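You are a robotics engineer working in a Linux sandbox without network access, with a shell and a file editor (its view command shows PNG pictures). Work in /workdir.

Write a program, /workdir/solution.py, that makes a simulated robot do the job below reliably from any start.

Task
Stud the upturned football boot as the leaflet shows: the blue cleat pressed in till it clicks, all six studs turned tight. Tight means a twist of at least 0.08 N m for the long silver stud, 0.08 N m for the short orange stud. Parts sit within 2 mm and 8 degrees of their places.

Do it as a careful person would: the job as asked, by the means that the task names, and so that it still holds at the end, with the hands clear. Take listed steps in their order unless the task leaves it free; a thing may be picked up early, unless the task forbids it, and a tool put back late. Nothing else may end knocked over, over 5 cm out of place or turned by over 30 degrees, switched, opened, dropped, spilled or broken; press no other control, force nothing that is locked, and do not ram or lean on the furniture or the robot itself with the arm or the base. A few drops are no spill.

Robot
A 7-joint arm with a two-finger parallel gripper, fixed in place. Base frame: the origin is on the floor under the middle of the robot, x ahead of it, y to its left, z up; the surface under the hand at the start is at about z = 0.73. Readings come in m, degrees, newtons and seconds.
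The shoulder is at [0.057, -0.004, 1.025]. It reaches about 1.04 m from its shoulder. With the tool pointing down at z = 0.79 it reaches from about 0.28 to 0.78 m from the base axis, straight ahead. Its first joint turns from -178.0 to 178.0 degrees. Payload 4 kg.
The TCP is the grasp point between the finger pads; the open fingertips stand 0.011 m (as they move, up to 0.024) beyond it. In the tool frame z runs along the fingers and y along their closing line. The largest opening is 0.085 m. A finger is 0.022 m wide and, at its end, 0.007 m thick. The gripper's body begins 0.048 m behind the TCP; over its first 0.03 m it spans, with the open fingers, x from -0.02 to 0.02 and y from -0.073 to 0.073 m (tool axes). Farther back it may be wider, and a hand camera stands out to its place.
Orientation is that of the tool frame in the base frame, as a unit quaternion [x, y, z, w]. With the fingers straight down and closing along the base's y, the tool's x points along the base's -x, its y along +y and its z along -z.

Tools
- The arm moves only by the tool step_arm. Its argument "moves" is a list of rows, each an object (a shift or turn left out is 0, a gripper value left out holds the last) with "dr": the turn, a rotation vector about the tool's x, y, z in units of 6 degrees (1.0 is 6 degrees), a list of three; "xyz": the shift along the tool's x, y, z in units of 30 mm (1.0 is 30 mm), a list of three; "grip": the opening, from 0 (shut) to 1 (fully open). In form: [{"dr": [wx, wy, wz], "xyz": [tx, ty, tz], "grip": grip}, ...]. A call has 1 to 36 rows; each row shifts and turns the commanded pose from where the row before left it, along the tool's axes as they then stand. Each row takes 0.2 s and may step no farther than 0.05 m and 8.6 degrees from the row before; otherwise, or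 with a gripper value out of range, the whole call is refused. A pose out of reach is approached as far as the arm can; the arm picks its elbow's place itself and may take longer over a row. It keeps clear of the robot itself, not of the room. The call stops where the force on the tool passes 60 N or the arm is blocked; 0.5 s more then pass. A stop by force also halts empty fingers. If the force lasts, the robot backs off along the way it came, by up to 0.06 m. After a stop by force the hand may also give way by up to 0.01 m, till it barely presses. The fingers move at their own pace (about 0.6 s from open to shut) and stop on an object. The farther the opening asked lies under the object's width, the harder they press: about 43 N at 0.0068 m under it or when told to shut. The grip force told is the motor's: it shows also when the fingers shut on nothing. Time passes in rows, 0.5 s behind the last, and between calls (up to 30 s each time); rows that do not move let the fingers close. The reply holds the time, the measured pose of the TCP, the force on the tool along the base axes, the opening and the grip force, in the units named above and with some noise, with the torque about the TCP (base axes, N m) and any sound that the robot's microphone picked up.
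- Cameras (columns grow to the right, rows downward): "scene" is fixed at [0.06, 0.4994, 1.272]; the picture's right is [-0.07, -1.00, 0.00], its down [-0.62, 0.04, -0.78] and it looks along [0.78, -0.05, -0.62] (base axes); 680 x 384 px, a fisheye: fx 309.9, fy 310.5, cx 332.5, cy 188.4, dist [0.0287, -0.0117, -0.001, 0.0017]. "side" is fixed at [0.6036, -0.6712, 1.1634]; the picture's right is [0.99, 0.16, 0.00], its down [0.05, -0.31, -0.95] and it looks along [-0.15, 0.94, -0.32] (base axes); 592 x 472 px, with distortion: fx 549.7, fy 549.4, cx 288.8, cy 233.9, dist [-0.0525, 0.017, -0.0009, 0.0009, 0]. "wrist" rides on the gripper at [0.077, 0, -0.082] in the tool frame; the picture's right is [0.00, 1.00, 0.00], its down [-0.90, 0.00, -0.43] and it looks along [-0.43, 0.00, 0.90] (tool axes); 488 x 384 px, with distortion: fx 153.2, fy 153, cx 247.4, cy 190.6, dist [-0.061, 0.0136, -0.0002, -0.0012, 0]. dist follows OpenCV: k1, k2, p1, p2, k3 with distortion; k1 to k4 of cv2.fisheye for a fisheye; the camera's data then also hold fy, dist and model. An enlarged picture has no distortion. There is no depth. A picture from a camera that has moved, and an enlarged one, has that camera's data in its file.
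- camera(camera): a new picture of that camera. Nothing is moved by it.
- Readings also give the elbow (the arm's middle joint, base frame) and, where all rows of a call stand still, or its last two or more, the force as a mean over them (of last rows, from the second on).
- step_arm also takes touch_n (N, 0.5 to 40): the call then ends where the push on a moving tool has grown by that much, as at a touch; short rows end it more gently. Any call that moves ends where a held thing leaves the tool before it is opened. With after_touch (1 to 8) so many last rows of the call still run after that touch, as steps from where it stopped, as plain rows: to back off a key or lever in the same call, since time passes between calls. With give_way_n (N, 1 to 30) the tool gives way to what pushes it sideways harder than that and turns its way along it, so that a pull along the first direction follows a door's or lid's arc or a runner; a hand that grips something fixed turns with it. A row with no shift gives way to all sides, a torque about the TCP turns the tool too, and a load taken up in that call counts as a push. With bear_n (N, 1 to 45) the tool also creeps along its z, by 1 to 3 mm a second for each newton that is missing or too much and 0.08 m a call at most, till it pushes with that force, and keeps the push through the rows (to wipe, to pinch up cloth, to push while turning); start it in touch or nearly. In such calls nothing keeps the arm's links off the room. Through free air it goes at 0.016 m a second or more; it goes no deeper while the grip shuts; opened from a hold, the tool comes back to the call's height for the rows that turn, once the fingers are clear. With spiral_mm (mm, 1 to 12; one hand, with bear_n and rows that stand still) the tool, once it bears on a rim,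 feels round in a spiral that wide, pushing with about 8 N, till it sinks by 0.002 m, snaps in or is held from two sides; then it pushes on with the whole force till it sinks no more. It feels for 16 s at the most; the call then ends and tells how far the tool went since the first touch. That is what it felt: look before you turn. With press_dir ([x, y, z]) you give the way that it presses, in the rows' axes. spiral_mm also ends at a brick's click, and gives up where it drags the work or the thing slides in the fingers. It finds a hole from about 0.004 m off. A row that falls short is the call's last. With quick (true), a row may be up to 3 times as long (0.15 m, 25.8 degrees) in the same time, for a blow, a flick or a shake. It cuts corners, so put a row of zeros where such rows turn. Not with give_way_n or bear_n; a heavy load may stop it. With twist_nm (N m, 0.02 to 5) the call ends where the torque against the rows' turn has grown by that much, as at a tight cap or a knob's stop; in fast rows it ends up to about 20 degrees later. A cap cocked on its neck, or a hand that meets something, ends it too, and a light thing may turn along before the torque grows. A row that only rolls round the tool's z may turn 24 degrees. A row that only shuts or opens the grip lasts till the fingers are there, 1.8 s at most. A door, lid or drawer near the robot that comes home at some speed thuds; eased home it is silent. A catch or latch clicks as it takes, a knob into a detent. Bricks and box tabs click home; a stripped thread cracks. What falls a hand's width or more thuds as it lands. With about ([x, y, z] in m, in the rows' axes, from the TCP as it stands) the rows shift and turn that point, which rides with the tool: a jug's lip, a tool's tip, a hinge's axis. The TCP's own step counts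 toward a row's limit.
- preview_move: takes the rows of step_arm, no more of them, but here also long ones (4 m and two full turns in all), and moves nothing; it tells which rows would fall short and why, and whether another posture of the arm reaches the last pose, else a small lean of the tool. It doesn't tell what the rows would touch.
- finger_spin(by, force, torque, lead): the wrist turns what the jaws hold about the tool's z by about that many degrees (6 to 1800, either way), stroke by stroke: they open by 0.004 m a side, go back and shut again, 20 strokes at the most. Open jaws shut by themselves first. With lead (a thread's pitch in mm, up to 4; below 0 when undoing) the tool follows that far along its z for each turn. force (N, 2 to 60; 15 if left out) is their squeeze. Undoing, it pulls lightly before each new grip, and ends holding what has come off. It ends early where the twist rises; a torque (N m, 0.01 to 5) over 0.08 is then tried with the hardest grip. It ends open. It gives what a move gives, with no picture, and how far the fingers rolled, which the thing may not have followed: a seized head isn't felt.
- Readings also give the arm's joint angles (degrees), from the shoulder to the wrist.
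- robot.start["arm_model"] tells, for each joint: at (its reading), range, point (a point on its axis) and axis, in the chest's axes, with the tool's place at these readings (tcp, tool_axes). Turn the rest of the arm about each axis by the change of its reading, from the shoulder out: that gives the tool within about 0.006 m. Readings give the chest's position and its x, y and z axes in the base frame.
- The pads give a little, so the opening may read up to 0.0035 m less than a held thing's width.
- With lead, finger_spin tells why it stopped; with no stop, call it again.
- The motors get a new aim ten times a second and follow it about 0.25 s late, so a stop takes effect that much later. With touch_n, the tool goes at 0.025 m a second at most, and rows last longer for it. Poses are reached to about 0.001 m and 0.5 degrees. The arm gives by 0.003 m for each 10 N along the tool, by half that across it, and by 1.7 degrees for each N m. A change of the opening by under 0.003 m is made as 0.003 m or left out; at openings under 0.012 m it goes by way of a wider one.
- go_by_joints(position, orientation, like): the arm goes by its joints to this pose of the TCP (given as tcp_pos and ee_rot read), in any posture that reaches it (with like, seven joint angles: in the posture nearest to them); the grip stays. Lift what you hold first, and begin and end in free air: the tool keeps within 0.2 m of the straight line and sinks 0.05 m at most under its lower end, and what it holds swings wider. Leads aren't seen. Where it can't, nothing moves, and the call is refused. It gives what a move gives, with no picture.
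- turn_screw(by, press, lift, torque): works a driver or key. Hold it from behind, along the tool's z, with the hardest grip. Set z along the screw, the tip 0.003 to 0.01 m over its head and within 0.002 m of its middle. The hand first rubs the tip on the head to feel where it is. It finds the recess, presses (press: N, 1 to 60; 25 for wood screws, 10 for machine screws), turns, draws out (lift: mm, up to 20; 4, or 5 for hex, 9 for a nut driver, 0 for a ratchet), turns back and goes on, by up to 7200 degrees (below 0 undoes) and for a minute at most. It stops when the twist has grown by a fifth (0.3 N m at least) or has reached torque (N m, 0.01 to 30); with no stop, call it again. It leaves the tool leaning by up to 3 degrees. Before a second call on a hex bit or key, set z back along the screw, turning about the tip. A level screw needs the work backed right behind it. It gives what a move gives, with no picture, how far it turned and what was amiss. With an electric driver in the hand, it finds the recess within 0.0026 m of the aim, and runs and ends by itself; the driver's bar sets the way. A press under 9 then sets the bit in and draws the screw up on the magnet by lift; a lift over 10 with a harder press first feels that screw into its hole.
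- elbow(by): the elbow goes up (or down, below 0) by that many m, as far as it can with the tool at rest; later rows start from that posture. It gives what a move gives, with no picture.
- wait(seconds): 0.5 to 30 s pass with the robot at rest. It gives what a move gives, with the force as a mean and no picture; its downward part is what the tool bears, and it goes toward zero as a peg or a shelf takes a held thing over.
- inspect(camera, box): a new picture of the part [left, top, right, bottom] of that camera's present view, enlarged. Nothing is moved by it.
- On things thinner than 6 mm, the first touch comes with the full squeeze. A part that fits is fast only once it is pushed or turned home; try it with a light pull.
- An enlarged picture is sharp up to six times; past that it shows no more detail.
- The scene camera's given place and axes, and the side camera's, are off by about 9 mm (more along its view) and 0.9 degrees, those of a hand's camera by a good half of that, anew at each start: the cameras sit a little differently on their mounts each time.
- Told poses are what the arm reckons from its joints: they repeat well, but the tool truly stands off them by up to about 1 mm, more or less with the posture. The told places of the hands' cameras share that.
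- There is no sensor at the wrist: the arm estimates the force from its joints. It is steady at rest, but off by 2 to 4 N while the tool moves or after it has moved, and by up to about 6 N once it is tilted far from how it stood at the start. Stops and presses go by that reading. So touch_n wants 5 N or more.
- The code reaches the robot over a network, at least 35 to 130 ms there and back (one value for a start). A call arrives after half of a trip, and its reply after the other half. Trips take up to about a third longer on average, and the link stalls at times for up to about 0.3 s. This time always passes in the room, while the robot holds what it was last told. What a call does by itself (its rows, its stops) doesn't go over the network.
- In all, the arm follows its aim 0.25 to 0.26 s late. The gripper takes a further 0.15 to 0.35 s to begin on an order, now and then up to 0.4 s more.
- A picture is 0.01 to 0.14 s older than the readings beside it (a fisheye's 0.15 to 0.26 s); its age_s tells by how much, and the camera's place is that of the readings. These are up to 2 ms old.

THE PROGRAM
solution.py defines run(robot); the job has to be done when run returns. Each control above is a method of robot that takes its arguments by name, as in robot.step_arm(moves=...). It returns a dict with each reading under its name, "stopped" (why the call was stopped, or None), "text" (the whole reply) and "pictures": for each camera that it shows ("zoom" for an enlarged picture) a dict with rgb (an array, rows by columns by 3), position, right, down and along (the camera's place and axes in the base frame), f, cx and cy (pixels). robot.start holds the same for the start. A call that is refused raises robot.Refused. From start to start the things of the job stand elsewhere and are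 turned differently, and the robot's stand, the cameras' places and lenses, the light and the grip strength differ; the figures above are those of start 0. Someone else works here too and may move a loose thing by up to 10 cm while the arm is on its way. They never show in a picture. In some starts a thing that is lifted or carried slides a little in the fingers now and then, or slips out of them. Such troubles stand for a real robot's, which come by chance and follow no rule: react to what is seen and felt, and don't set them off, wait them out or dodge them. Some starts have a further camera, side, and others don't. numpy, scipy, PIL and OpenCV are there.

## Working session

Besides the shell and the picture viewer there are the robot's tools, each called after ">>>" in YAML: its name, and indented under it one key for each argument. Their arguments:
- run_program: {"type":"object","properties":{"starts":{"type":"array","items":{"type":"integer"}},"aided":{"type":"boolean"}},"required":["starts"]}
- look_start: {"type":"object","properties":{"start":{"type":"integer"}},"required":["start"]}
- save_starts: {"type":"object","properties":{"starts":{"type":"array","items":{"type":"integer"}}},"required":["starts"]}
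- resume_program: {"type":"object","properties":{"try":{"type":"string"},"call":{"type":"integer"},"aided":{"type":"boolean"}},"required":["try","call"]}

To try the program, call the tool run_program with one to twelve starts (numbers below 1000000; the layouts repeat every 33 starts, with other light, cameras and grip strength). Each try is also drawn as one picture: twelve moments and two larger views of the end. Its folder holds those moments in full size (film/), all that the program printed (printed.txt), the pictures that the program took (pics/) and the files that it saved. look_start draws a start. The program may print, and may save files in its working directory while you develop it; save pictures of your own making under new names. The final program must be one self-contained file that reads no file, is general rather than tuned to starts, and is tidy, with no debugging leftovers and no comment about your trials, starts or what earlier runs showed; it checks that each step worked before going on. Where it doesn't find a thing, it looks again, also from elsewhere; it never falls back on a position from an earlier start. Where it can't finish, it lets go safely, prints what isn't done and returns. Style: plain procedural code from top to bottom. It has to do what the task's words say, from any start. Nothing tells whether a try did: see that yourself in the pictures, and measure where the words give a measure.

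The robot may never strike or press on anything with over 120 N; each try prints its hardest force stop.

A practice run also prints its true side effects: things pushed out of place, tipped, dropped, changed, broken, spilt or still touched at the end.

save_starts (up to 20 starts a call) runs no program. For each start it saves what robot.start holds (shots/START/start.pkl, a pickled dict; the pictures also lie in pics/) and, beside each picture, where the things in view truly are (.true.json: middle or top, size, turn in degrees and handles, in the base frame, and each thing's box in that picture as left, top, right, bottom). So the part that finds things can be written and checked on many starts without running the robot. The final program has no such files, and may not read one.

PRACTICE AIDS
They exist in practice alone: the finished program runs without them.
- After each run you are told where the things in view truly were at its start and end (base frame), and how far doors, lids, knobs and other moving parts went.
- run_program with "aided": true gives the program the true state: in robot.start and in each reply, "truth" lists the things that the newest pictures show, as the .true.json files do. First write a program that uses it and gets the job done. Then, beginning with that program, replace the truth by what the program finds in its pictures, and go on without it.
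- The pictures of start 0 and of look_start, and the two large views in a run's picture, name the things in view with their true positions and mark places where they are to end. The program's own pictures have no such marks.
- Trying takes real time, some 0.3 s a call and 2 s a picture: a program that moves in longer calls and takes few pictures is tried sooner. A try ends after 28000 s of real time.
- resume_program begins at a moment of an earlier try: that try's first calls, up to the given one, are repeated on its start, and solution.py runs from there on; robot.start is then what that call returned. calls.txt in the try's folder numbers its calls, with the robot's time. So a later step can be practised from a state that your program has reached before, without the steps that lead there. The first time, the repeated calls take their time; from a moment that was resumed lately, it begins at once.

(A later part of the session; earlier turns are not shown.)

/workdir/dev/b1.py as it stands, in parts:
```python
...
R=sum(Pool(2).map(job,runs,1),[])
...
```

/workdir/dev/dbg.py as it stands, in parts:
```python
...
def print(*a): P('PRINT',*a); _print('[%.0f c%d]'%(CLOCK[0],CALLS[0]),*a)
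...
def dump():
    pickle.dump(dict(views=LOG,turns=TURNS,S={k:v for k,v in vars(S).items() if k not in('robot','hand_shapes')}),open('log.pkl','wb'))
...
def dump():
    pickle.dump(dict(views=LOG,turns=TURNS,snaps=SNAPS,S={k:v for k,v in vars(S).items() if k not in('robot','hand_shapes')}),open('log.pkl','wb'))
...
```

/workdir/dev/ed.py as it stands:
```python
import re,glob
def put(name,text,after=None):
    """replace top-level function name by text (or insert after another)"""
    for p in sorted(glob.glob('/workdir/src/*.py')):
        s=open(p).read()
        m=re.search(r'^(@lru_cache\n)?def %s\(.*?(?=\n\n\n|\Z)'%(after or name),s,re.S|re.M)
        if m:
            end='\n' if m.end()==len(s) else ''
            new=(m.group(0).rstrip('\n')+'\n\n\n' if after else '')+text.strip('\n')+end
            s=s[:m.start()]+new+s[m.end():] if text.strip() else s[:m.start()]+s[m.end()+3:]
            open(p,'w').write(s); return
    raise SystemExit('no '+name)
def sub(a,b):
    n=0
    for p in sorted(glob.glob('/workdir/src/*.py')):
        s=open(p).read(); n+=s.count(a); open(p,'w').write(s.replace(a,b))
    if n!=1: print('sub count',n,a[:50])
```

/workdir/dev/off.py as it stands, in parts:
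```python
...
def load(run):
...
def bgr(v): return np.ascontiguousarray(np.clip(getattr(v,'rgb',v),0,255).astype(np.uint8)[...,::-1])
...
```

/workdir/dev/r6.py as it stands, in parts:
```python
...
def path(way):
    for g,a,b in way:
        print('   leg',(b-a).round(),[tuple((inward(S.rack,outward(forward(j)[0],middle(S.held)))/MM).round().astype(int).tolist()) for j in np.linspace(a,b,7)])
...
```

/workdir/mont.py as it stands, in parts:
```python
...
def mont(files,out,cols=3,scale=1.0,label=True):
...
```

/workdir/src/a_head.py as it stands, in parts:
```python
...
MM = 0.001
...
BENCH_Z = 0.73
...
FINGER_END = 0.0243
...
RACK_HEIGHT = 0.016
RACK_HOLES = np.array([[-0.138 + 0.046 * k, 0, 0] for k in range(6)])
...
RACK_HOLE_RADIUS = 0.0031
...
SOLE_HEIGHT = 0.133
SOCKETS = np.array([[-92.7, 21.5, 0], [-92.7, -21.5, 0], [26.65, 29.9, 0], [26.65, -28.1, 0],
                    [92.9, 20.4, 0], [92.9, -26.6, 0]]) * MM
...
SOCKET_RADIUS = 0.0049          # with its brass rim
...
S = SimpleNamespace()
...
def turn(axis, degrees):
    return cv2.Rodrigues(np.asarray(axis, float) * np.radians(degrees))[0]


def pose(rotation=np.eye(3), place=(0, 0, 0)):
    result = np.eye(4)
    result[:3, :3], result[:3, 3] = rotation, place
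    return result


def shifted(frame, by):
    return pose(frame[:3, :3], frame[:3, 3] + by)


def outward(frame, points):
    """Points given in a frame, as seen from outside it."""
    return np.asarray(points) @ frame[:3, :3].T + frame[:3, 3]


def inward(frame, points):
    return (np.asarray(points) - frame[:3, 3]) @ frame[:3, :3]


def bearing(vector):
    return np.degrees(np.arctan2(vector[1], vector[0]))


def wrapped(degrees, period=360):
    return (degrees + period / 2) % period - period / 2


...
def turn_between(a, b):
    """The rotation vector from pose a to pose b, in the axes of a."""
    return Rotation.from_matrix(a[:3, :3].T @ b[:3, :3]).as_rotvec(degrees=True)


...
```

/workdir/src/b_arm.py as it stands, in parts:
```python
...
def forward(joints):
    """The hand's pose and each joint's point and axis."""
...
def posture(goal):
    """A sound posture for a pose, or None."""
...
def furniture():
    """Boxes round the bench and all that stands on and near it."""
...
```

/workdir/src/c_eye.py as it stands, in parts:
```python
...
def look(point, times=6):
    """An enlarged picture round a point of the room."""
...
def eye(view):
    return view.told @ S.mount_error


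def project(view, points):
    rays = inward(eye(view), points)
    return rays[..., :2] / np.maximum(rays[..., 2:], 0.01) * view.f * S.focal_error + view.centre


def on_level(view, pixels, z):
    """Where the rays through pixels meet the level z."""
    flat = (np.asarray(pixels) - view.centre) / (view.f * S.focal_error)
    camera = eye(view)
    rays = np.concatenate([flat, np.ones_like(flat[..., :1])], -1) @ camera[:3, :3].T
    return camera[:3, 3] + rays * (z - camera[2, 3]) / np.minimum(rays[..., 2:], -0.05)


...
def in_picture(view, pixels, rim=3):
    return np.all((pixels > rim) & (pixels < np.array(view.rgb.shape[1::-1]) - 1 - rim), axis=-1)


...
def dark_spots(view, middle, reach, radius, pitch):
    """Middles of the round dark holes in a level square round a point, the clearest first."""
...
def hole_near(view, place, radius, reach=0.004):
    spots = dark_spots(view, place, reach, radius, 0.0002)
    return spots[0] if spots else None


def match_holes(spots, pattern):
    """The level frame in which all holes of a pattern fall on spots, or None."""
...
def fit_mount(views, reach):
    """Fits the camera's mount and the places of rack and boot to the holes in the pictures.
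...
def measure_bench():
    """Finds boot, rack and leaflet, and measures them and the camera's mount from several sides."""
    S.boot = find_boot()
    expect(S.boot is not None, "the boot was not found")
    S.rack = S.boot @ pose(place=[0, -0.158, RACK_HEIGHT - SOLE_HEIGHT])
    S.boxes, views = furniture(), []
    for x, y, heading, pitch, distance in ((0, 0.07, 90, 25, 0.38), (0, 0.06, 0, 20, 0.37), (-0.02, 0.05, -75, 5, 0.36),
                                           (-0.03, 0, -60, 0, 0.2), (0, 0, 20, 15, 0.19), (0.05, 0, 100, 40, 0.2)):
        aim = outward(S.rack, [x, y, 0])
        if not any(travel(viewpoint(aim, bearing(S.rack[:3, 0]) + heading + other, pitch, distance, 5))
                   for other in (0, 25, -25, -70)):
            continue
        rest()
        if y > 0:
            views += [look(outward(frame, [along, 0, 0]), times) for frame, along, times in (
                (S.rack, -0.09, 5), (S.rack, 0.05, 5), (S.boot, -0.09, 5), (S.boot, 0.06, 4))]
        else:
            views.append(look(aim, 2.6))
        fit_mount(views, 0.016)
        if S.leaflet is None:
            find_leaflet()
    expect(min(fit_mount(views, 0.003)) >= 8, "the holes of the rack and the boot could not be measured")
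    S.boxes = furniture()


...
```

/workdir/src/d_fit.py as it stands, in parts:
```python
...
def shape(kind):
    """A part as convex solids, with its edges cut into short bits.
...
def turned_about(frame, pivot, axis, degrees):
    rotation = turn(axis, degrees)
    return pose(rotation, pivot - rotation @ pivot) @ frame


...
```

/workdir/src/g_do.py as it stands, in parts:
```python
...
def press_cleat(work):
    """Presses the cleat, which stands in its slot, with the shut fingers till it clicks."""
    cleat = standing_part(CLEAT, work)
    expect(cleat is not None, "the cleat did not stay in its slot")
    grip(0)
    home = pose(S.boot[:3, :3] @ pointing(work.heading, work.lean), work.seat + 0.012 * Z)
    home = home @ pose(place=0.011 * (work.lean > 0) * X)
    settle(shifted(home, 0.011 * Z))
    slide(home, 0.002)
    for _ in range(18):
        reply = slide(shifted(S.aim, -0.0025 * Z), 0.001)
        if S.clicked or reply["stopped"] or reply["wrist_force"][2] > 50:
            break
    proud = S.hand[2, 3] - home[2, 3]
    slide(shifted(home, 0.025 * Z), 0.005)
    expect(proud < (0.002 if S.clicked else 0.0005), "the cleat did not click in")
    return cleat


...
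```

View /workdir/v/a.png

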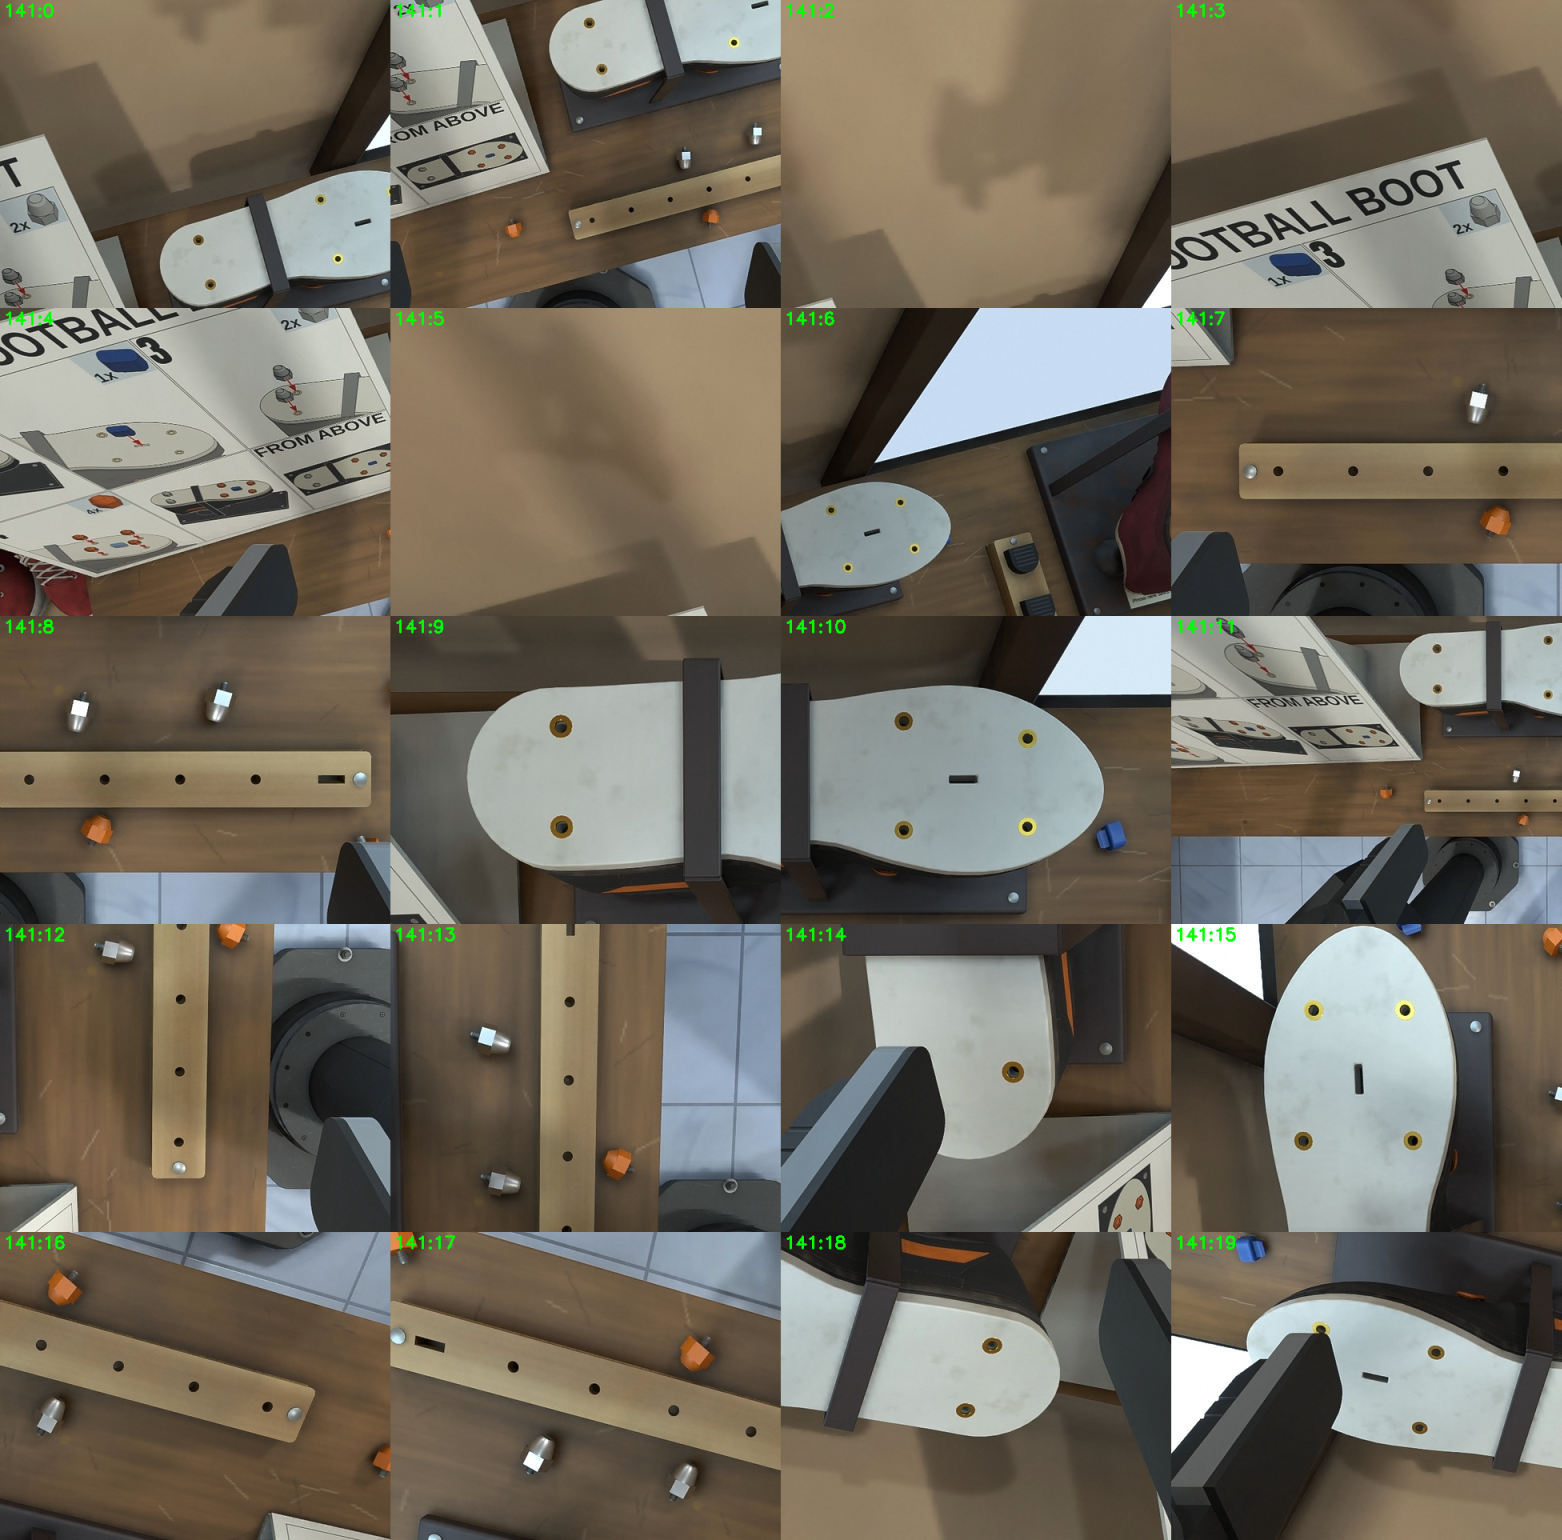

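```bash
cd /workdir && cat > dev/c1.py <<'E'
__name__='x'
exec(open('/workdir/dev/f1.py').read())
import scipy.optimize as so
def least_squares(f,x,**k):
    global R
    k.update(OPT); R=so.least_squares(f,x,**k); return R
for run in sys.argv[1:]:
  for OPT in ({},dict(max_nfev=1000),dict(loss='linear')):
    V=load(run); n=[int(l.split('|v')[1].split(']')[0]) for l in open(f'runs/{run}/trace.txt') if '] fit [' in l]
    views=V[n[0]-3:n[0]+1]+V[n[0]+2:n[-1]+1]
    r=fit_mount(views,.016); print(run,OPT,r,R.nfev,R.status,'cost %.2f'%R.cost,R.x)
    if not OPT: print(np.linalg.norm(R.fun[:-9].reshape(-1,2),axis=1))
  print(np.linalg.norm(R.fun[:-9].reshape(-1,2),axis=1)); print('sd',0.2*np.sqrt(np.diag(np.linalg.inv(R.jac.T@R.jac))))
E
python3 dev/c1.py 052_start141 052_start134 052_start146
```

```text
052_start141 {} [31.  9.] 7 2 cost 13.39 [  5.35   0.33  14.32  -0.26  -0.34   1.86  -0.51 467.28  80.09 745.81 -46.81 582.64 188.3  862.1  -46.88]
[0.4  0.33 0.25 0.25 0.2  0.25 0.26 0.32 0.28 0.47 0.83 0.87 1.14 1.04 0.79 0.72 0.68 0.71 0.67 0.73 1.27 1.45 1.07 1.41 0.99 0.29 0.23 0.21 0.19 0.21 0.22 0.26 0.29 0.19 0.29 0.08 0.2  0.36 0.35
 0.41 0.38 0.39 0.57 0.46 0.42 0.39 3.77 3.06 2.76 2.78]
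052_start141 {'max_nfev': 1000} [31.  9.] 7 2 cost 13.39 [  5.35   0.33  14.32  -0.26  -0.34   1.86  -0.51 467.28  80.09 745.81 -46.81 582.64 188.3  862.1  -46.88]
052_start141 {'loss': 'linear'} [31.  6.] 5 2 cost 24.48 [  5.34   1.27  14.52  -0.13  -0.33   1.81  -0.69 467.37  80.24 746.76 -46.7  582.33 188.39 862.57 -46.82]
[0.72 0.6  0.5  0.47 0.46 0.48 0.49 0.58 0.58 0.8  1.17 1.2  1.52 1.38 0.96 0.72 0.58 0.56 0.46 0.48 1.28 1.63 1.25 1.62 1.19 0.33 0.37 0.41 0.47 0.43 0.5  0.59 0.67 0.42 0.52 0.03 0.39 0.52 0.46
 0.42 0.34 0.38 0.86 0.74 0.83 0.99 2.59 2.   1.77 1.86]
sd [0.13 0.15 0.37 0.03 0.02 0.07 0.12 0.06 0.06 0.16 0.07 0.1  0.11 0.23 0.07]
052_start134 {} [29. 15.] 3 2 cost 2.19 [   1.02    0.47    0.8     0.23   -0.1    -0.39    0.15  486.18 -324.76  746.57  -89.55  644.17 -323.49  863.98  -89.63]
[0.27 0.26 0.23 0.24 0.22 0.17 0.19 0.21 0.13 0.34 0.26 0.46 0.43 0.43 0.37 0.38 0.36 0.34 0.58 0.57 0.44 0.46 0.27 0.26 0.26 0.28 0.26 0.3  0.29 0.36 0.22 0.22 0.17 0.27 0.16 0.06 0.19 0.3  0.25
 0.21 0.21 0.3  0.3  0.54]
052_start134 {'max_nfev': 1000} [29. 15.] 3 2 cost 2.19 [   1.02    0.47    0.8     0.23   -0.1    -0.39    0.15  486.18 -324.76  746.57  -89.55  644.17 -323.49  863.98  -89.63]
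052_start134 {'loss': 'linear'} [29. 15.] 6 2 cost 2.40 [   1.03    0.51    0.83    0.23   -0.11   -0.37    0.17  486.18 -324.74  746.49  -89.57  644.18 -323.53  863.87  -89.65]
[0.28 0.27 0.25 0.25 0.24 0.19 0.21 0.25 0.17 0.36 0.27 0.47 0.44 0.42 0.36 0.37 0.35 0.33 0.56 0.54 0.43 0.43 0.26 0.26 0.27 0.28 0.28 0.3  0.3  0.37 0.25 0.24 0.2  0.3  0.16 0.04 0.18 0.29 0.26
 0.23 0.22 0.28 0.29 0.54]
sd [0.14 0.16 0.43 0.03 0.02 0.07 0.13 0.06 0.07 0.16 0.08 0.09 0.14 0.25 0.08]
052_start146 {} [35. 15.] 4 3 cost 1.66 [ -2.01   0.78   6.5    0.14  -0.15   0.55  -0.2  609.47 151.12 745.76 -45.01 721.18 262.91 862.92 -45.05]
[0.25 0.21 0.2  0.19 0.16 0.15 0.18 0.18 0.13 0.15 0.18 0.2  0.16 0.07 0.19 0.17 0.19 0.05 0.07 0.14 0.18 0.16 0.07 0.22 0.21 0.1  0.07 0.12 0.12 0.09 0.07 0.09 0.09 0.12 0.03 0.05 0.09 0.07 0.1
 0.19 0.2  0.27 0.63 0.56 0.52 0.52 0.7  0.54 0.47 0.45]
052_start146 {'max_nfev': 1000} [35. 15.] 4 3 cost 1.66 [ -2.01   0.78   6.5    0.14  -0.15   0.55  -0.2  609.47 151.12 745.76 -45.01 721.18 262.91 862.92 -45.05]
052_start146 {'loss': 'linear'} [35. 15.] 4 4 cost 1.86 [ -2.02   0.82   6.55   0.14  -0.15   0.58  -0.24 609.42 151.11 745.82 -45.04 721.21 262.87 862.97 -45.08]
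[0.27 0.23 0.22 0.21 0.18 0.17 0.2  0.21 0.13 0.16 0.19 0.21 0.18 0.08 0.21 0.19 0.2  0.07 0.08 0.16 0.19 0.18 0.09 0.24 0.23 0.13 0.09 0.14 0.13 0.1  0.08 0.1  0.1  0.12 0.03 0.05 0.09 0.04 0.13
 0.22 0.22 0.28 0.64 0.56 0.52 0.51 0.63 0.48 0.42 0.41]
sd [0.13 0.15 0.38 0.03 0.02 0.06 0.12 0.06 0.06 0.16 0.07 0.1  0.1  0.24 0.07]
```

```bash
cd /workdir && cat > dev/c2.py <<'E'
__name__='x'
exec(open('/workdir/dev/f1.py').read())
import scipy.optimize as so
def least_squares(f,x,**k):
    global R
    R=so.least_squares(f,x,**k); return R
ims=[]
for run in sys.argv[1:]:
    V=load(run); n=[int(l.split('|v')[1].split(']')[0]) for l in open(f'runs/{run}/trace.txt') if '] fit [' in l]
    views=V[n[0]-3:n[0]+1]+V[n[0]+2:n[-1]+1]
    fit_mount(views[:-1],.016); r=fit_mount(views[:-1],.016); print(run,r,'cost %.2f'%R.cost,R.x)
    print(np.linalg.norm(R.fun[:-9].reshape(-1,2),axis=1)); print('sd',0.2*np.sqrt(np.diag(np.linalg.inv(R.jac.T@R.jac))))
    for v in views[-3:]:
        im=bgr(v)
        for p in np.vstack([outward(S.rack,RACK_HOLES),outward(S.boot,SOCKETS)]): cv2.circle(im,tuple(project(v,p).round().astype(int)),2,(0,255,0),-1)
        ims.append(im)
    for v in views: print(v.id,v.hand[:3,3]/MM,(np.linalg.inv(v.hand)@v.told)[:3,3]/MM)
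mont(ims,'v/a.png',3,1)
E
python3 dev/c2.py 052_start141; sed -n 10,42p runs/052_start141/calls.txt | cut -c1-250
```

```text
052_start141 [31. 15.] cost 3.60 [  4.    -2.56  16.99  -0.6   -0.1    1.13  -0.24 468.34  79.92 742.07 -46.09 582.26 189.71 858.7  -46.14]
[0.36 0.21 0.07 0.11 0.02 0.13 0.25 0.4  0.2  0.09 0.18 0.13 0.24 0.28 0.25 0.26 0.28 0.41 0.43 0.53 0.3  0.37 0.09 0.5  0.18 0.2  0.14 0.13 0.12 0.11 0.1  0.14 0.25 0.12 0.01 0.12 0.21 0.43 0.32
 0.36 0.32 0.32 0.16 0.16 0.18 0.22]
sd [0.17 0.22 0.54 0.03 0.03 0.1  0.14 0.1  0.08 0.38 0.11 0.14 0.16 0.4  0.11]
7 [485.68  93.36 996.48] [  76.45    0.37 -105.81]
8 [485.68  93.36 996.48] [  76.45    0.37 -105.81]
9 [485.68  93.36 996.48] [  76.45    0.37 -105.81]
10 [485.68  93.36 996.48] [  76.45    0.37 -105.81]
12 [ 485.52  143.47 1002.64] [  76.67    0.3  -105.61]
13 [ 485.52  143.47 1002.64] [  76.67    0.3  -105.61]
14 [ 485.52  143.47 1002.64] [  76.67    0.3  -105.61]
15 [ 485.52  143.47 1002.64] [  76.67    0.44 -105.61]
16 [477.65  96.85 992.  ] [  76.85    0.4  -105.59]
17 [477.65  96.85 992.  ] [  76.85    0.4  -105.59]
18 [477.65  96.85 992.  ] [  76.85    0.4  -105.59]
19 [477.65  96.85 992.  ] [  76.85    0.4  -105.59]
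20 [451.53 100.76 839.8 ] [  76.62    0.44 -105.51]
21 [446.86  94.41 825.62] [  76.59    0.33 -105.91]
22 [463.12  -4.12 816.62] [  76.54    0.34 -105.61]
10 12.9 s go_by_joints
11 13.7 s step_arm
12 13.8 s inspect
13 13.9 s inspect
14 14.1 s inspect
15 14.2 s inspect
16 14.5 s inspect
17 23.5 s go_by_joints
18 24.4 s step_arm
19 24.5 s inspect
20 24.6 s inspect
21 24.7 s inspect
22 24.9 s inspect
23 28.4 s go_by_joints
24 29.2 s step_arm
25 29.4 s inspect
26 29.5 s inspect
27 29.7 s inspect
28 29.8 s inspect
29 32.5 s go_by_joints
30 33.4 s step_arm
31 33.6 s inspect
32 37.3 s go_by_joints
33 38.1 s step_arm
34 38.2 s inspect
35 41.3 s go_by_joints
36 44.3 s go_by_joints
37 45.1 s step_arm
38 45.2 s inspect
39 47.9 s step_arm
40 51.9 s go_by_joints
41 55.8 s go_by_joints
42 56.6 s step_arm
```

View /workdir/v/a.png

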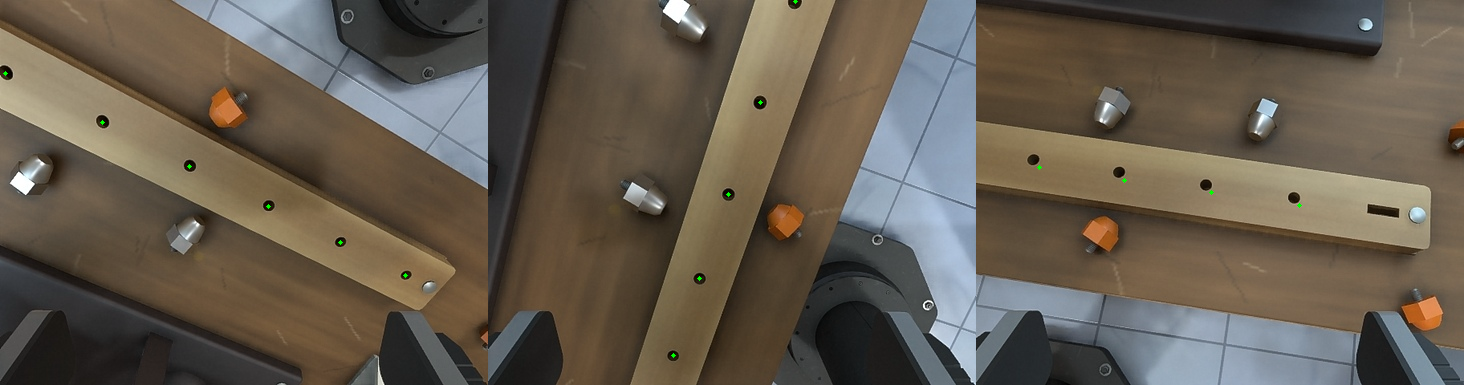

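```bash
cd /workdir && cat > dev/c3.py <<'E'
__name__='x'
exec(open('/workdir/dev/f1.py').read())
RK=pickle.load(open('/workdir/dev/racks.pkl','rb'))
def holes_in(views):
    out=[]
    for v in views:
        for i,(frame,holes,radius) in enumerate(((S.rack, RACK_HOLES, RACK_HOLE_RADIUS), (S.boot, SOCKETS, SOCKET_RADIUS))):
            for h in holes[in_picture(v,project(v,outward(frame,holes)))]:
                s=hole_near(v,outward(frame,h),radius,.012)
                if s is not None: out.append((v,h+i*np.array([0,.158,.117]),project(v,s)))
    return out
for run in sys.argv[1:]:
    V=load(run); n=[int(l.split('|v')[1].split(']')[0]) for l in open(f'runs/{run}/trace.txt') if '] fit [' in l]
    views=V[n[0]-3:n[0]+1]+V[n[0]+2:n[-1]+1]; T=RK[int(run.split('start')[1])%33]; print(run,T[:3,3]/MM,bearing(T[:3,0]))
    T=pose(turn(Z,round(bearing(T[:3,0])/45)*45),np.r_[T[:2,3],.746])
    groups=[views[:4],views[4:8],views[8:12]]+[[v] for v in views[12:]]; H=[holes_in(g) for g in groups]
    def res(x,h,w=1):
        S.mount_error,S.focal_error=pose(turn(x[3:6],1),x[:3]*MM),1
        return np.concatenate([(project(v,outward(T,p))-px)*np.linalg.norm(outward(T,p)-eye(v)[:3,3])/v.f/MM for v,p,px in h])
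    for h in H[:3]:
        r=least_squares(res,np.zeros(6),args=(h,)); print(' ',r.x,'rms %.2f'%r.fun.std())
    r=least_squares(res,np.zeros(6),args=(sum(H,[]),)); print('all',r.x)
    for h in H: e=res(r.x,h).reshape(-1,2); print('  ',e.mean(0),e.std(0))
E
python3 dev/c3.py 052_start141 052_start134 052_start146
```

```text
052_start141 [467.33  80.   746.  ] -45.0
  [ 3.71 -1.53 12.29 -0.51 -0.32 -0.1 ] rms 0.07
  [ 4.38 -1.01 12.48 -0.7   0.09  0.11] rms 0.07
  [ 4.56 -1.41 12.23 -0.56  0.18  0.09] rms 0.03
all [ 5.81 -0.39 12.43 -0.44 -0.28 -0.01]
   [-2.59 -0.75] [0.22 0.22]
   [0.97 0.99] [0.29 0.38]
   [ 1.58 -0.33] [0.43 0.18]
   [ 0.56 -0.12] [0.15 0.14]
   [-0.45 -0.15] [0.05 0.14]
   [1.53 1.25] [0.5  0.04]
052_start134 [ 485.67 -323.17  746.  ] -90.0
  [ 0.15  1.29  2.04  0.25 -0.15  0.06] rms 0.04
  [ 2.06  2.37  1.9   0.35 -0.28  0.04] rms 0.04
  [ 3.67  0.13  2.13  0.26 -0.35  0.04] rms 0.03
all [ 1.2   1.4   1.91  0.31 -0.14 -0.08]
   [-1.05  0.26] [0.17 0.19]
   [0.11 0.73] [0.25 0.17]
   [ 1.34 -0.99] [0.14 0.21]
   [ 1.4  -0.23] [0.21 0.02]
   [-0.45  0.71] [0.06 0.04]
   [-2.14 -0.35] [0.05 0.08]
052_start146 [608.17 148.67 746.  ] -45.0
  [-1.27  3.11  5.75  0.06 -0.14  0.52] rms 0.05
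  [ 0.45 -0.19  5.79  0.12 -0.1   0.58] rms 0.04
  [-2.2  -1.38  4.9   0.22 -0.13  0.56] rms 0.04
all [-0.36  0.44  6.45  0.09 -0.25  0.45]
   [-0.28  2.98] [0.18 0.12]
   [ 1.77 -0.94] [0.28 0.31]
   [-1.2  -2.74] [0.49 0.45]
   [-0.46 -2.23] [0.41 0.35]
   [0.98 0.64] [0.14 0.14]
   [-0.65  2.54] [0.25 0.08]
```

```bash
cd /workdir && cat > dev/c4.py <<'E'
__name__='x'
exec(open('/workdir/dev/f1.py').read())
D={}
for f in sorted(glob.glob('/workdir/runs/0[245]*/log.pkl')):
    run=f.split('/')[-2]
    n=[int(l.split('|v')[1].split(']')[0]) for l in open(f'runs/{run}/trace.txt') if '] fit [' in l] if os.path.exists(f'runs/{run}/trace.txt') else []
    if len(n)<6 or run<'023': continue
    V=load(run); S.boxes=furniture()
    views=[v for v in V[n[0]-3:n[-1]+1] if v.f>2.3*153]; out=[]; st=[]
    for v in views:
        if not st or np.abs(st[-1][0]-v.hand).max()>.01: st.append((v.hand,posture(v.hand)))
        for i,(frame,holes,radius) in enumerate(((S.rack, RACK_HOLES, RACK_HOLE_RADIUS), (S.boot, SOCKETS, SOCKET_RADIUS))):
            for h in holes[in_picture(v,project(v,outward(frame,holes)))]:
                s=hole_near(v,outward(frame,h),radius,.008)
                if s is not None: out.append((SimpleNamespace(told=v.told,f=v.f,centre=v.centre,hand=v.hand),len(st)-1,i,h,project(v,s),np.linalg.norm(s-eye(v)[:3,3])/v.f))
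    D[run]=dict(found=out,st=st,arm=S.arm,rack=S.rack,boot=S.boot,me=S.mount_error,fe=S.focal_error)
pickle.dump(D,open('/tmp/cal.pkl','wb')); print(len(D),[len(d['st']) for d in D.values()],sum(j is None for d in D.values() for _,j in d['st']))
E
python3 dev/c4.py; cat > dev/c5.py <<'E'
__name__='x'
exec(open('/workdir/dev/f1.py').read())
D=pickle.load(open('/tmp/cal.pkl','rb'))
def fit(d,mode,sj=.15,sr=.1,st=.4,sn=.08,sw=.15):
    S.arm=d['arm']; n=len(d['st']); F=d['found']
    k=np.array([f[1] for f in F]); idx=np.array([f[2] for f in F]); H=np.array([np.r_[f[3],1] for f in F]); told=np.array([f[0].told for f in F])
    ray=np.array([(f[4]-f[0].centre)/f[0].f for f in F]); dist=np.array([f[5]*f[0].f for f in F])
    ax=[forward(j)[1:] for _,j in d['st']]
    def res(x):
        me=pose(turn(x[3:6],1),x[:3]*MM); fr=np.array([pose(turn(Z,v[3]),v[:3]*MM) for v in (x[7:11],x[11:15])]); e=x[15:]; E=[]
        for s in range(n):
            tcp=outward(d['st'][s][0],-FINGER_END*Z); M=pose()
            if 'j' in mode:
                for p,a,q in zip(*ax[s],e[-7:]*sj): M=M@turned_about(pose(),p,a,q)
            if 's' in mode: M=shifted(turned_about(M,tcp,e[6*s:6*s+3]*sr,1),e[6*s+3:6*s+6]*st*MM)
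            if 'w' in mode: M=turned_about(M,tcp,e[-3:]*sw,1)
            E.append(M)
        r=(np.linalg.inv(np.array(E)[k]@told@me)@fr[idx]@H[...,None])[...,0]
        seen=(r[:,:2]/r[:,2:3]*(1+x[6]/100)-ray)*dist[:,None]/MM
        if not mode: return np.r_[seen.ravel(),x[:7]/[20,20,20,2,2,2,1],x[9]-746,(x[13]-x[9]-117)/5]
        return np.r_[seen.ravel(),sn*x[:7]/[4,4,8,.4,.4,.5,.2],sn*(x[9]-746)/.6,sn*(x[13]-x[9]-117)/.5,sn*e]
    x=np.r_[np.zeros(7),d['rack'][:3,3]/MM,bearing(d['rack'][:3,0]),d['boot'][:3,3]/MM,bearing(d['boot'][:3,0]),np.zeros(6*n*('s' in mode)+7*('j' in mode)+3*('w' in mode))]
    r=least_squares(res,x); r=least_squares(res,r.x,loss='soft_l1',f_scale=.5 if not mode else .2)
    return np.r_[r.fun[:2*len(F)].std(),wrapped(r.x[10],45),r.x[9]-746,r.x[13]-r.x[9]-117,r.x[:7]],r.x[15:]
if len(sys.argv)>1:
  for mode in ('','j','w','s'):
    R=np.array([fit(d,mode)[0] for d in D.values()]); print(repr(mode),'rms',np.sqrt((R**2).mean(0)),'max',np.abs(R[:,:4]).max(0),'med',np.median(R[:,0]),'\n   141',R[list(D).index('052_start141')],flush=True)
E
OMP_NUM_THREADS=1 python3 dev/c5.py 1
```

```text
52 [6, 6, 6, 6, 6, 6, 6, 6, 6, 6, 6, 6, 6, 6, 6, 6, 6, 6, 6, 6, 6, 6, 6, 6, 6, 6, 6, 6, 6, 6, 6, 6, 6, 6, 6, 6, 6, 6, 6, 6, 6, 6, 6, 6, 6, 6, 6, 6, 6, 6, 6, 6] 0
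'' rms [0.17 0.34 0.34 0.27 3.23 3.17 6.34 0.26 0.28 0.49 0.16] max [0.75 1.81 0.91 0.71] med 0.1168313014049388 
   141 [ 0.75 -1.81 -0.19 -0.71  5.35  0.33 14.32 -0.26 -0.34  1.86 -0.51]
'j' rms [0.07 0.17 0.79 0.24 3.22 3.17 6.46 0.26 0.27 0.39 0.11] max [0.12 0.44 2.66 0.73] med 0.06428461683513889 
   141 [ 0.05  0.22  0.36 -0.34  4.01 -1.18 11.69 -0.55 -0.02 -0.25  0.04]
'w' rms [0.15 0.19 0.94 0.22 3.26 3.19 6.39 0.26 0.3  0.46 0.12] max [0.83 0.75 3.21 0.71] med 0.07789621582542425 
   141 [ 0.83 -0.75 -3.21 -0.71  4.68 -1.52 16.75 -0.41 -0.18  0.32 -0.3 ]
's' rms [0.03 0.17 0.14 0.2  3.18 3.14 6.26 0.27 0.27 0.33 0.06] max [0.06 0.38 0.55 0.46] med 0.026795059988255404 
   141 [ 0.03 -0.38  0.55 -0.18  4.6  -1.1  12.2  -0.61 -0.    0.45 -0.03]
```

```bash
cd /workdir && cat > dev/c6.py <<'E'
import sys; sys.argv=sys.argv[:1]
exec(open('/workdir/dev/c5.py').read())
import re
from multiprocessing import Pool
HV={}
for run,d in D.items():
    rows=[]
    for l in open(f'/workdir/runs/{run}/trace.txt'):
        m=re.search(r'held w.* fit \[(.*?)\] a\S+ (\S+) .*TRUE \(array\(\[(.*?)\]',l)
        if m and float(m.group(2))>1: rows.append(np.r_[np.array(m.group(1).split(),float),np.array(m.group(3).split(','),float)])
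    if len(rows)>8: HV[run]=np.array(rows)
def ev(a):
    mode,k=a; out=[]
    for run,h in HV.items():
        d=D[run]; r,_=fit(d,mode,**k); v=d['found'][0][0]; mount=np.linalg.inv(v.hand)@v.told
        ray=inward(mount@d['me'],h[:,:3]*MM); ray=ray[:,:2]/ray[:,2:]*d['fe']
        cam=mount@pose(turn(r[7:10],1),r[4:7]*MM); t=h[:,3:]*MM*[1,0,1]; q=inward(cam,t)
        e=np.median((ray-q[:,:2]/q[:,2:]*(1+r[10]/100))*q[:,2:],axis=0)/MM; out.append(np.r_[e,r[:2]])
    out=np.array(out); return '%r %s n=%d mean %s sd %s max %s'%(mode,k,len(out),out.mean(0),out.std(0),np.abs(out-out.mean(0)).max(0))
ev.__module__='__main__'
for r in Pool(2).imap(ev,[('',{}),('s',{}),('s',dict(sr=.2)),('s',dict(sr=.15,st=.2)),('s',dict(sr=.15,st=.001)),('s',dict(sr=.06,st=.001)),('j',{}),('sj',dict(sr=.03,st=.15))]): print(r,flush=True)
E
OMP_NUM_THREADS=1 timeout 570 python3 dev/c6.py
```

```text
'' {} n=46 mean [-0.05 -0.01  0.13 -0.06] sd [0.18 0.31 0.05 0.2 ] max [0.41 0.78 0.12 0.65]
's' {} n=46 mean [-0.03 -0.02  0.03 -0.04] sd [0.11 0.21 0.01 0.14] max [0.3  0.51 0.03 0.38]
's' {'sr': 0.2} n=46 mean [-0.02 -0.02  0.03 -0.03] sd [0.11 0.21 0.01 0.12] max [0.3  0.54 0.03 0.32]
's' {'sr': 0.15, 'st': 0.2} n=46 mean [-0.01 -0.01  0.03 -0.02] sd [0.11 0.23 0.01 0.12] max [0.26 0.61 0.03 0.3 ]
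's' {'sr': 0.15, 'st': 0.001} n=46 mean [-0.    0.01  0.04 -0.01] sd [0.11 0.27 0.01 0.14] max [0.31 0.7  0.04 0.34]
's' {'sr': 0.06, 'st': 0.001} n=46 mean [-0.01 -0.01  0.05 -0.02] sd [0.12 0.27 0.01 0.15] max [0.37 0.66 0.04 0.37]
'j' {} n=46 mean [-0.03  0.05  0.07 -0.02] sd [0.21 0.42 0.02 0.17] max [0.48 1.05 0.05 0.46]
'sj' {'sr': 0.03, 'st': 0.15} n=46 mean [-0.    0.12  0.03  0.01] sd [0.09 0.23 0.01 0.11] max [0.22 0.53 0.03 0.22]
```

```bash
cd /workdir && python3 - <<'E'
exec(open('/workdir/dev/ed.py').read())
put('fit_mount','''
def fit_mount(stations, reach):
    """Fits the camera's mount and the places of rack and boot to the holes in the pictures from some stations.

    At each station the hand may truly stand a little off its told pose.
    Tells how many holes of the rack and of the boot agree with the fit.
    """
    found, patterns = [], ((S.rack, RACK_HOLES, RACK_HOLE_RADIUS), (S.boot, SOCKETS, SOCKET_RADIUS))
    for station, views in enumerate(stations):
        for view, (index, (frame, holes, radius)) in product(views, enumerate(patterns)):
            for hole in holes[in_picture(view, project(view, outward(frame, holes)))]:
                spot = hole_near(view, outward(frame, hole), radius, reach)
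                if spot is not None:
                    scale = np.linalg.norm(spot - eye(view)[:3, 3]) / view.f
                    found.append((index, station, view, hole, project(view, spot), scale))
    if not found:
        return 0, 0

    def misses(values):
        """Each miss in units of its usual size."""
        S.mount_error, S.focal_error = pose(turn(values[3:6], 1), values[:3] * MM), 1 + values[6] / 100
        S.rack, S.boot = frames = [pose(turn(Z, v[3]), v[:3] * MM) for v in (values[7:11], values[11:15])]
        errors = [shifted(turned_about(pose(), views[0].hand[:3, 3], v[:3], 0.15), 0.0004 * v[3:])
                  for views, v in zip(stations, values[15:].reshape(-1, 6))]
        seen = [(project(view, outward(errors[station] @ frames[index], hole)) - pixel) * scale / 0.0001
                for index, station, view, hole, pixel, scale in found]
        heights = [(S.rack[2, 3] - BENCH_Z - RACK_HEIGHT) / 0.0007,
                   (S.boot[2, 3] - S.rack[2, 3] - SOLE_HEIGHT + RACK_HEIGHT) / 0.0005]
        return np.concatenate(seen + [values[:7] / [4, 4, 8, 0.4, 0.4, 0.5, 0.2], heights, values[15:]])

    start = np.r_[S.mount_error[:3, 3] / MM, turn_between(pose(), S.mount_error), 100 * (S.focal_error - 1),
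                  S.rack[:3, 3] / MM, bearing(S.rack[:3, 0]), S.boot[:3, 3] / MM, bearing(S.boot[:3, 0]),
                  np.zeros(6 * len(stations))]
    left = misses(least_squares(misses, start, loss="soft_l1", f_scale=3, max_nfev=100).x)
    agree = np.linalg.norm(left[:2 * len(found)].reshape(-1, 2), axis=1) < 5
    return np.bincount([entry[0] for entry in found], agree, 2)
''')
sub("S.boxes, views = furniture(), []","S.boxes, stations = furniture(), []")
sub('''            views += [look(outward(frame, [along, 0, 0]), times) for frame, along, times in (
                (S.rack, -0.09, 5), (S.rack, 0.05, 5), (S.boot, -0.09, 5), (S.boot, 0.06, 4))]''','''            stations.append([look(outward(frame, [along, 0, 0]), times) for frame, along, times in (
                (S.rack, -0.09, 5), (S.rack, 0.05, 5), (S.boot, -0.09, 5), (S.boot, 0.06, 4))])''')
sub("views.append(look(aim, 2.6))","stations.append([look(aim, 2.6)])")
sub("fit_mount(views, 0.016)","fit_mount(stations, 0.016)")
sub("fit_mount(views, 0.003)","fit_mount(stations, 0.006)")
sub("proud < (0.002 if S.clicked else 0.0005)","proud < (0.0045 if S.clicked else 0.0005)")
E
cat > dev/c7.py <<'E'
__name__='x'
exec(open('/workdir/dev/f1.py').read())
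import scipy.optimize as so
from multiprocessing import Pool
cv2.setNumThreads(1)
NF=[]
def least_squares(f,x,**k):
    R=so.least_squares(f,x,**k); NF.append(R.nfev); return R
def job(run):
    V=load(run); n=[int(l.split('|v')[1].split(']')[0]) for l in open(f'runs/{run}/trace.txt') if '] fit [' in l]
    st=[]
    for v in [v for v in V[n[0]-3:n[-1]+1] if v.f>2.3*153]:
        if not st or np.abs(st[-1][0].hand-v.hand).max()>.01: st.append([])
        st[-1].append(v)
    old=S.mount_error; S.mount_error,S.focal_error=pose(),1.; spots=[]; size=np.array(V[0].rgb.shape[1::-1])
    for v in V[:n[0]-3]:
        if np.abs(v.hand-V[n[0]-4].hand).max()<.01: spots+=dark_spots(v,on_level(v,size/2,BENCH_Z+SOLE_HEIGHT),.3,SOCKET_RADIUS,.0008)[:40]
    S.boot=match_holes(spots,SOCKETS); S.rack = S.boot @ pose(place=[0, -0.158, RACK_HEIGHT - SOLE_HEIGHT]); NF.clear(); t0=time.time()
    c=[fit_mount(st[:k+1],.016) for k in range(len(st))]+[fit_mount(st,.006)]
    return '%s %s %s nfev %s yaw %.2f z %.2f dmount %s %.0fs'%(run,c[0],c[-1],NF,wrapped(bearing(S.rack[:3,0]),45),S.rack[2,3]/MM,(S.mount_error-old)[:3,3]/MM,time.time()-t0)
job.__module__='__main__'
for r in Pool(2).imap(job,[f.split('/')[-2] for f in sorted(glob.glob('/workdir/runs/05[12]*/log.pkl'))]): print(r,flush=True)
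E
OMP_NUM_THREADS=1 python3 dev/c7.py
```

```text
051_start128 [8. 6.] [35. 15.] nfev [21, 14, 12, 10, 10, 8, 8] yaw 0.10 z 746.10 dmount [ 0.15  0.16 -0.45] 3s
051_start129 [8. 6.] [35. 16.] nfev [23, 25, 11, 9, 10, 10, 8] yaw -0.14 z 745.99 dmount [-0.3   0.19  0.25] 3smultiprocessing.pool.RemoteTraceback: 
"""
Traceback (most recent call last):
  File "/workdir/dev/c7.py", line 18, in job
    S.boot=match_holes(spots,SOCKETS); S.rack = S.boot @ pose(place=[0, -0.158, RACK_HEIGHT - SOLE_HEIGHT]); NF.clear(); t0=time.time()
                                                ~~~~~~~^~~~~~~~~~~~~~~~~~~~~~~~~~~~~~~~~~~~~~~~~~~~~~~~~~~~
ValueError: matmul: Input operand 0 does not have enough dimensions (has 0, gufunc core with signature (n?,k),(k,m?)->(n?,m?) requires 1)
"""

The above exception was the direct cause of the following exception:

Traceback (most recent call last):
  File "/workdir/dev/c7.py", line 22, in <module>
    for r in Pool(2).imap(job,[f.split('/')[-2] for f in sorted(glob.glob('/workdir/runs/05[12]*/log.pkl'))]): print(r,flush=True)
             ~~~~~~~~~~~~^^^^^^^^^^^^^^^^^^^^^^^^^^^^^^^^^^^^^^^^^^^^^^^^^^^^^^^^^^^^^^^^^^^^^^^^^^^^^^^^^^^^
ValueError: matmul: Input operand 0 does not have enough dimensions (has 0, gufunc core with signature (n?,k),(k,m?)->(n?,m?) requires 1)
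```

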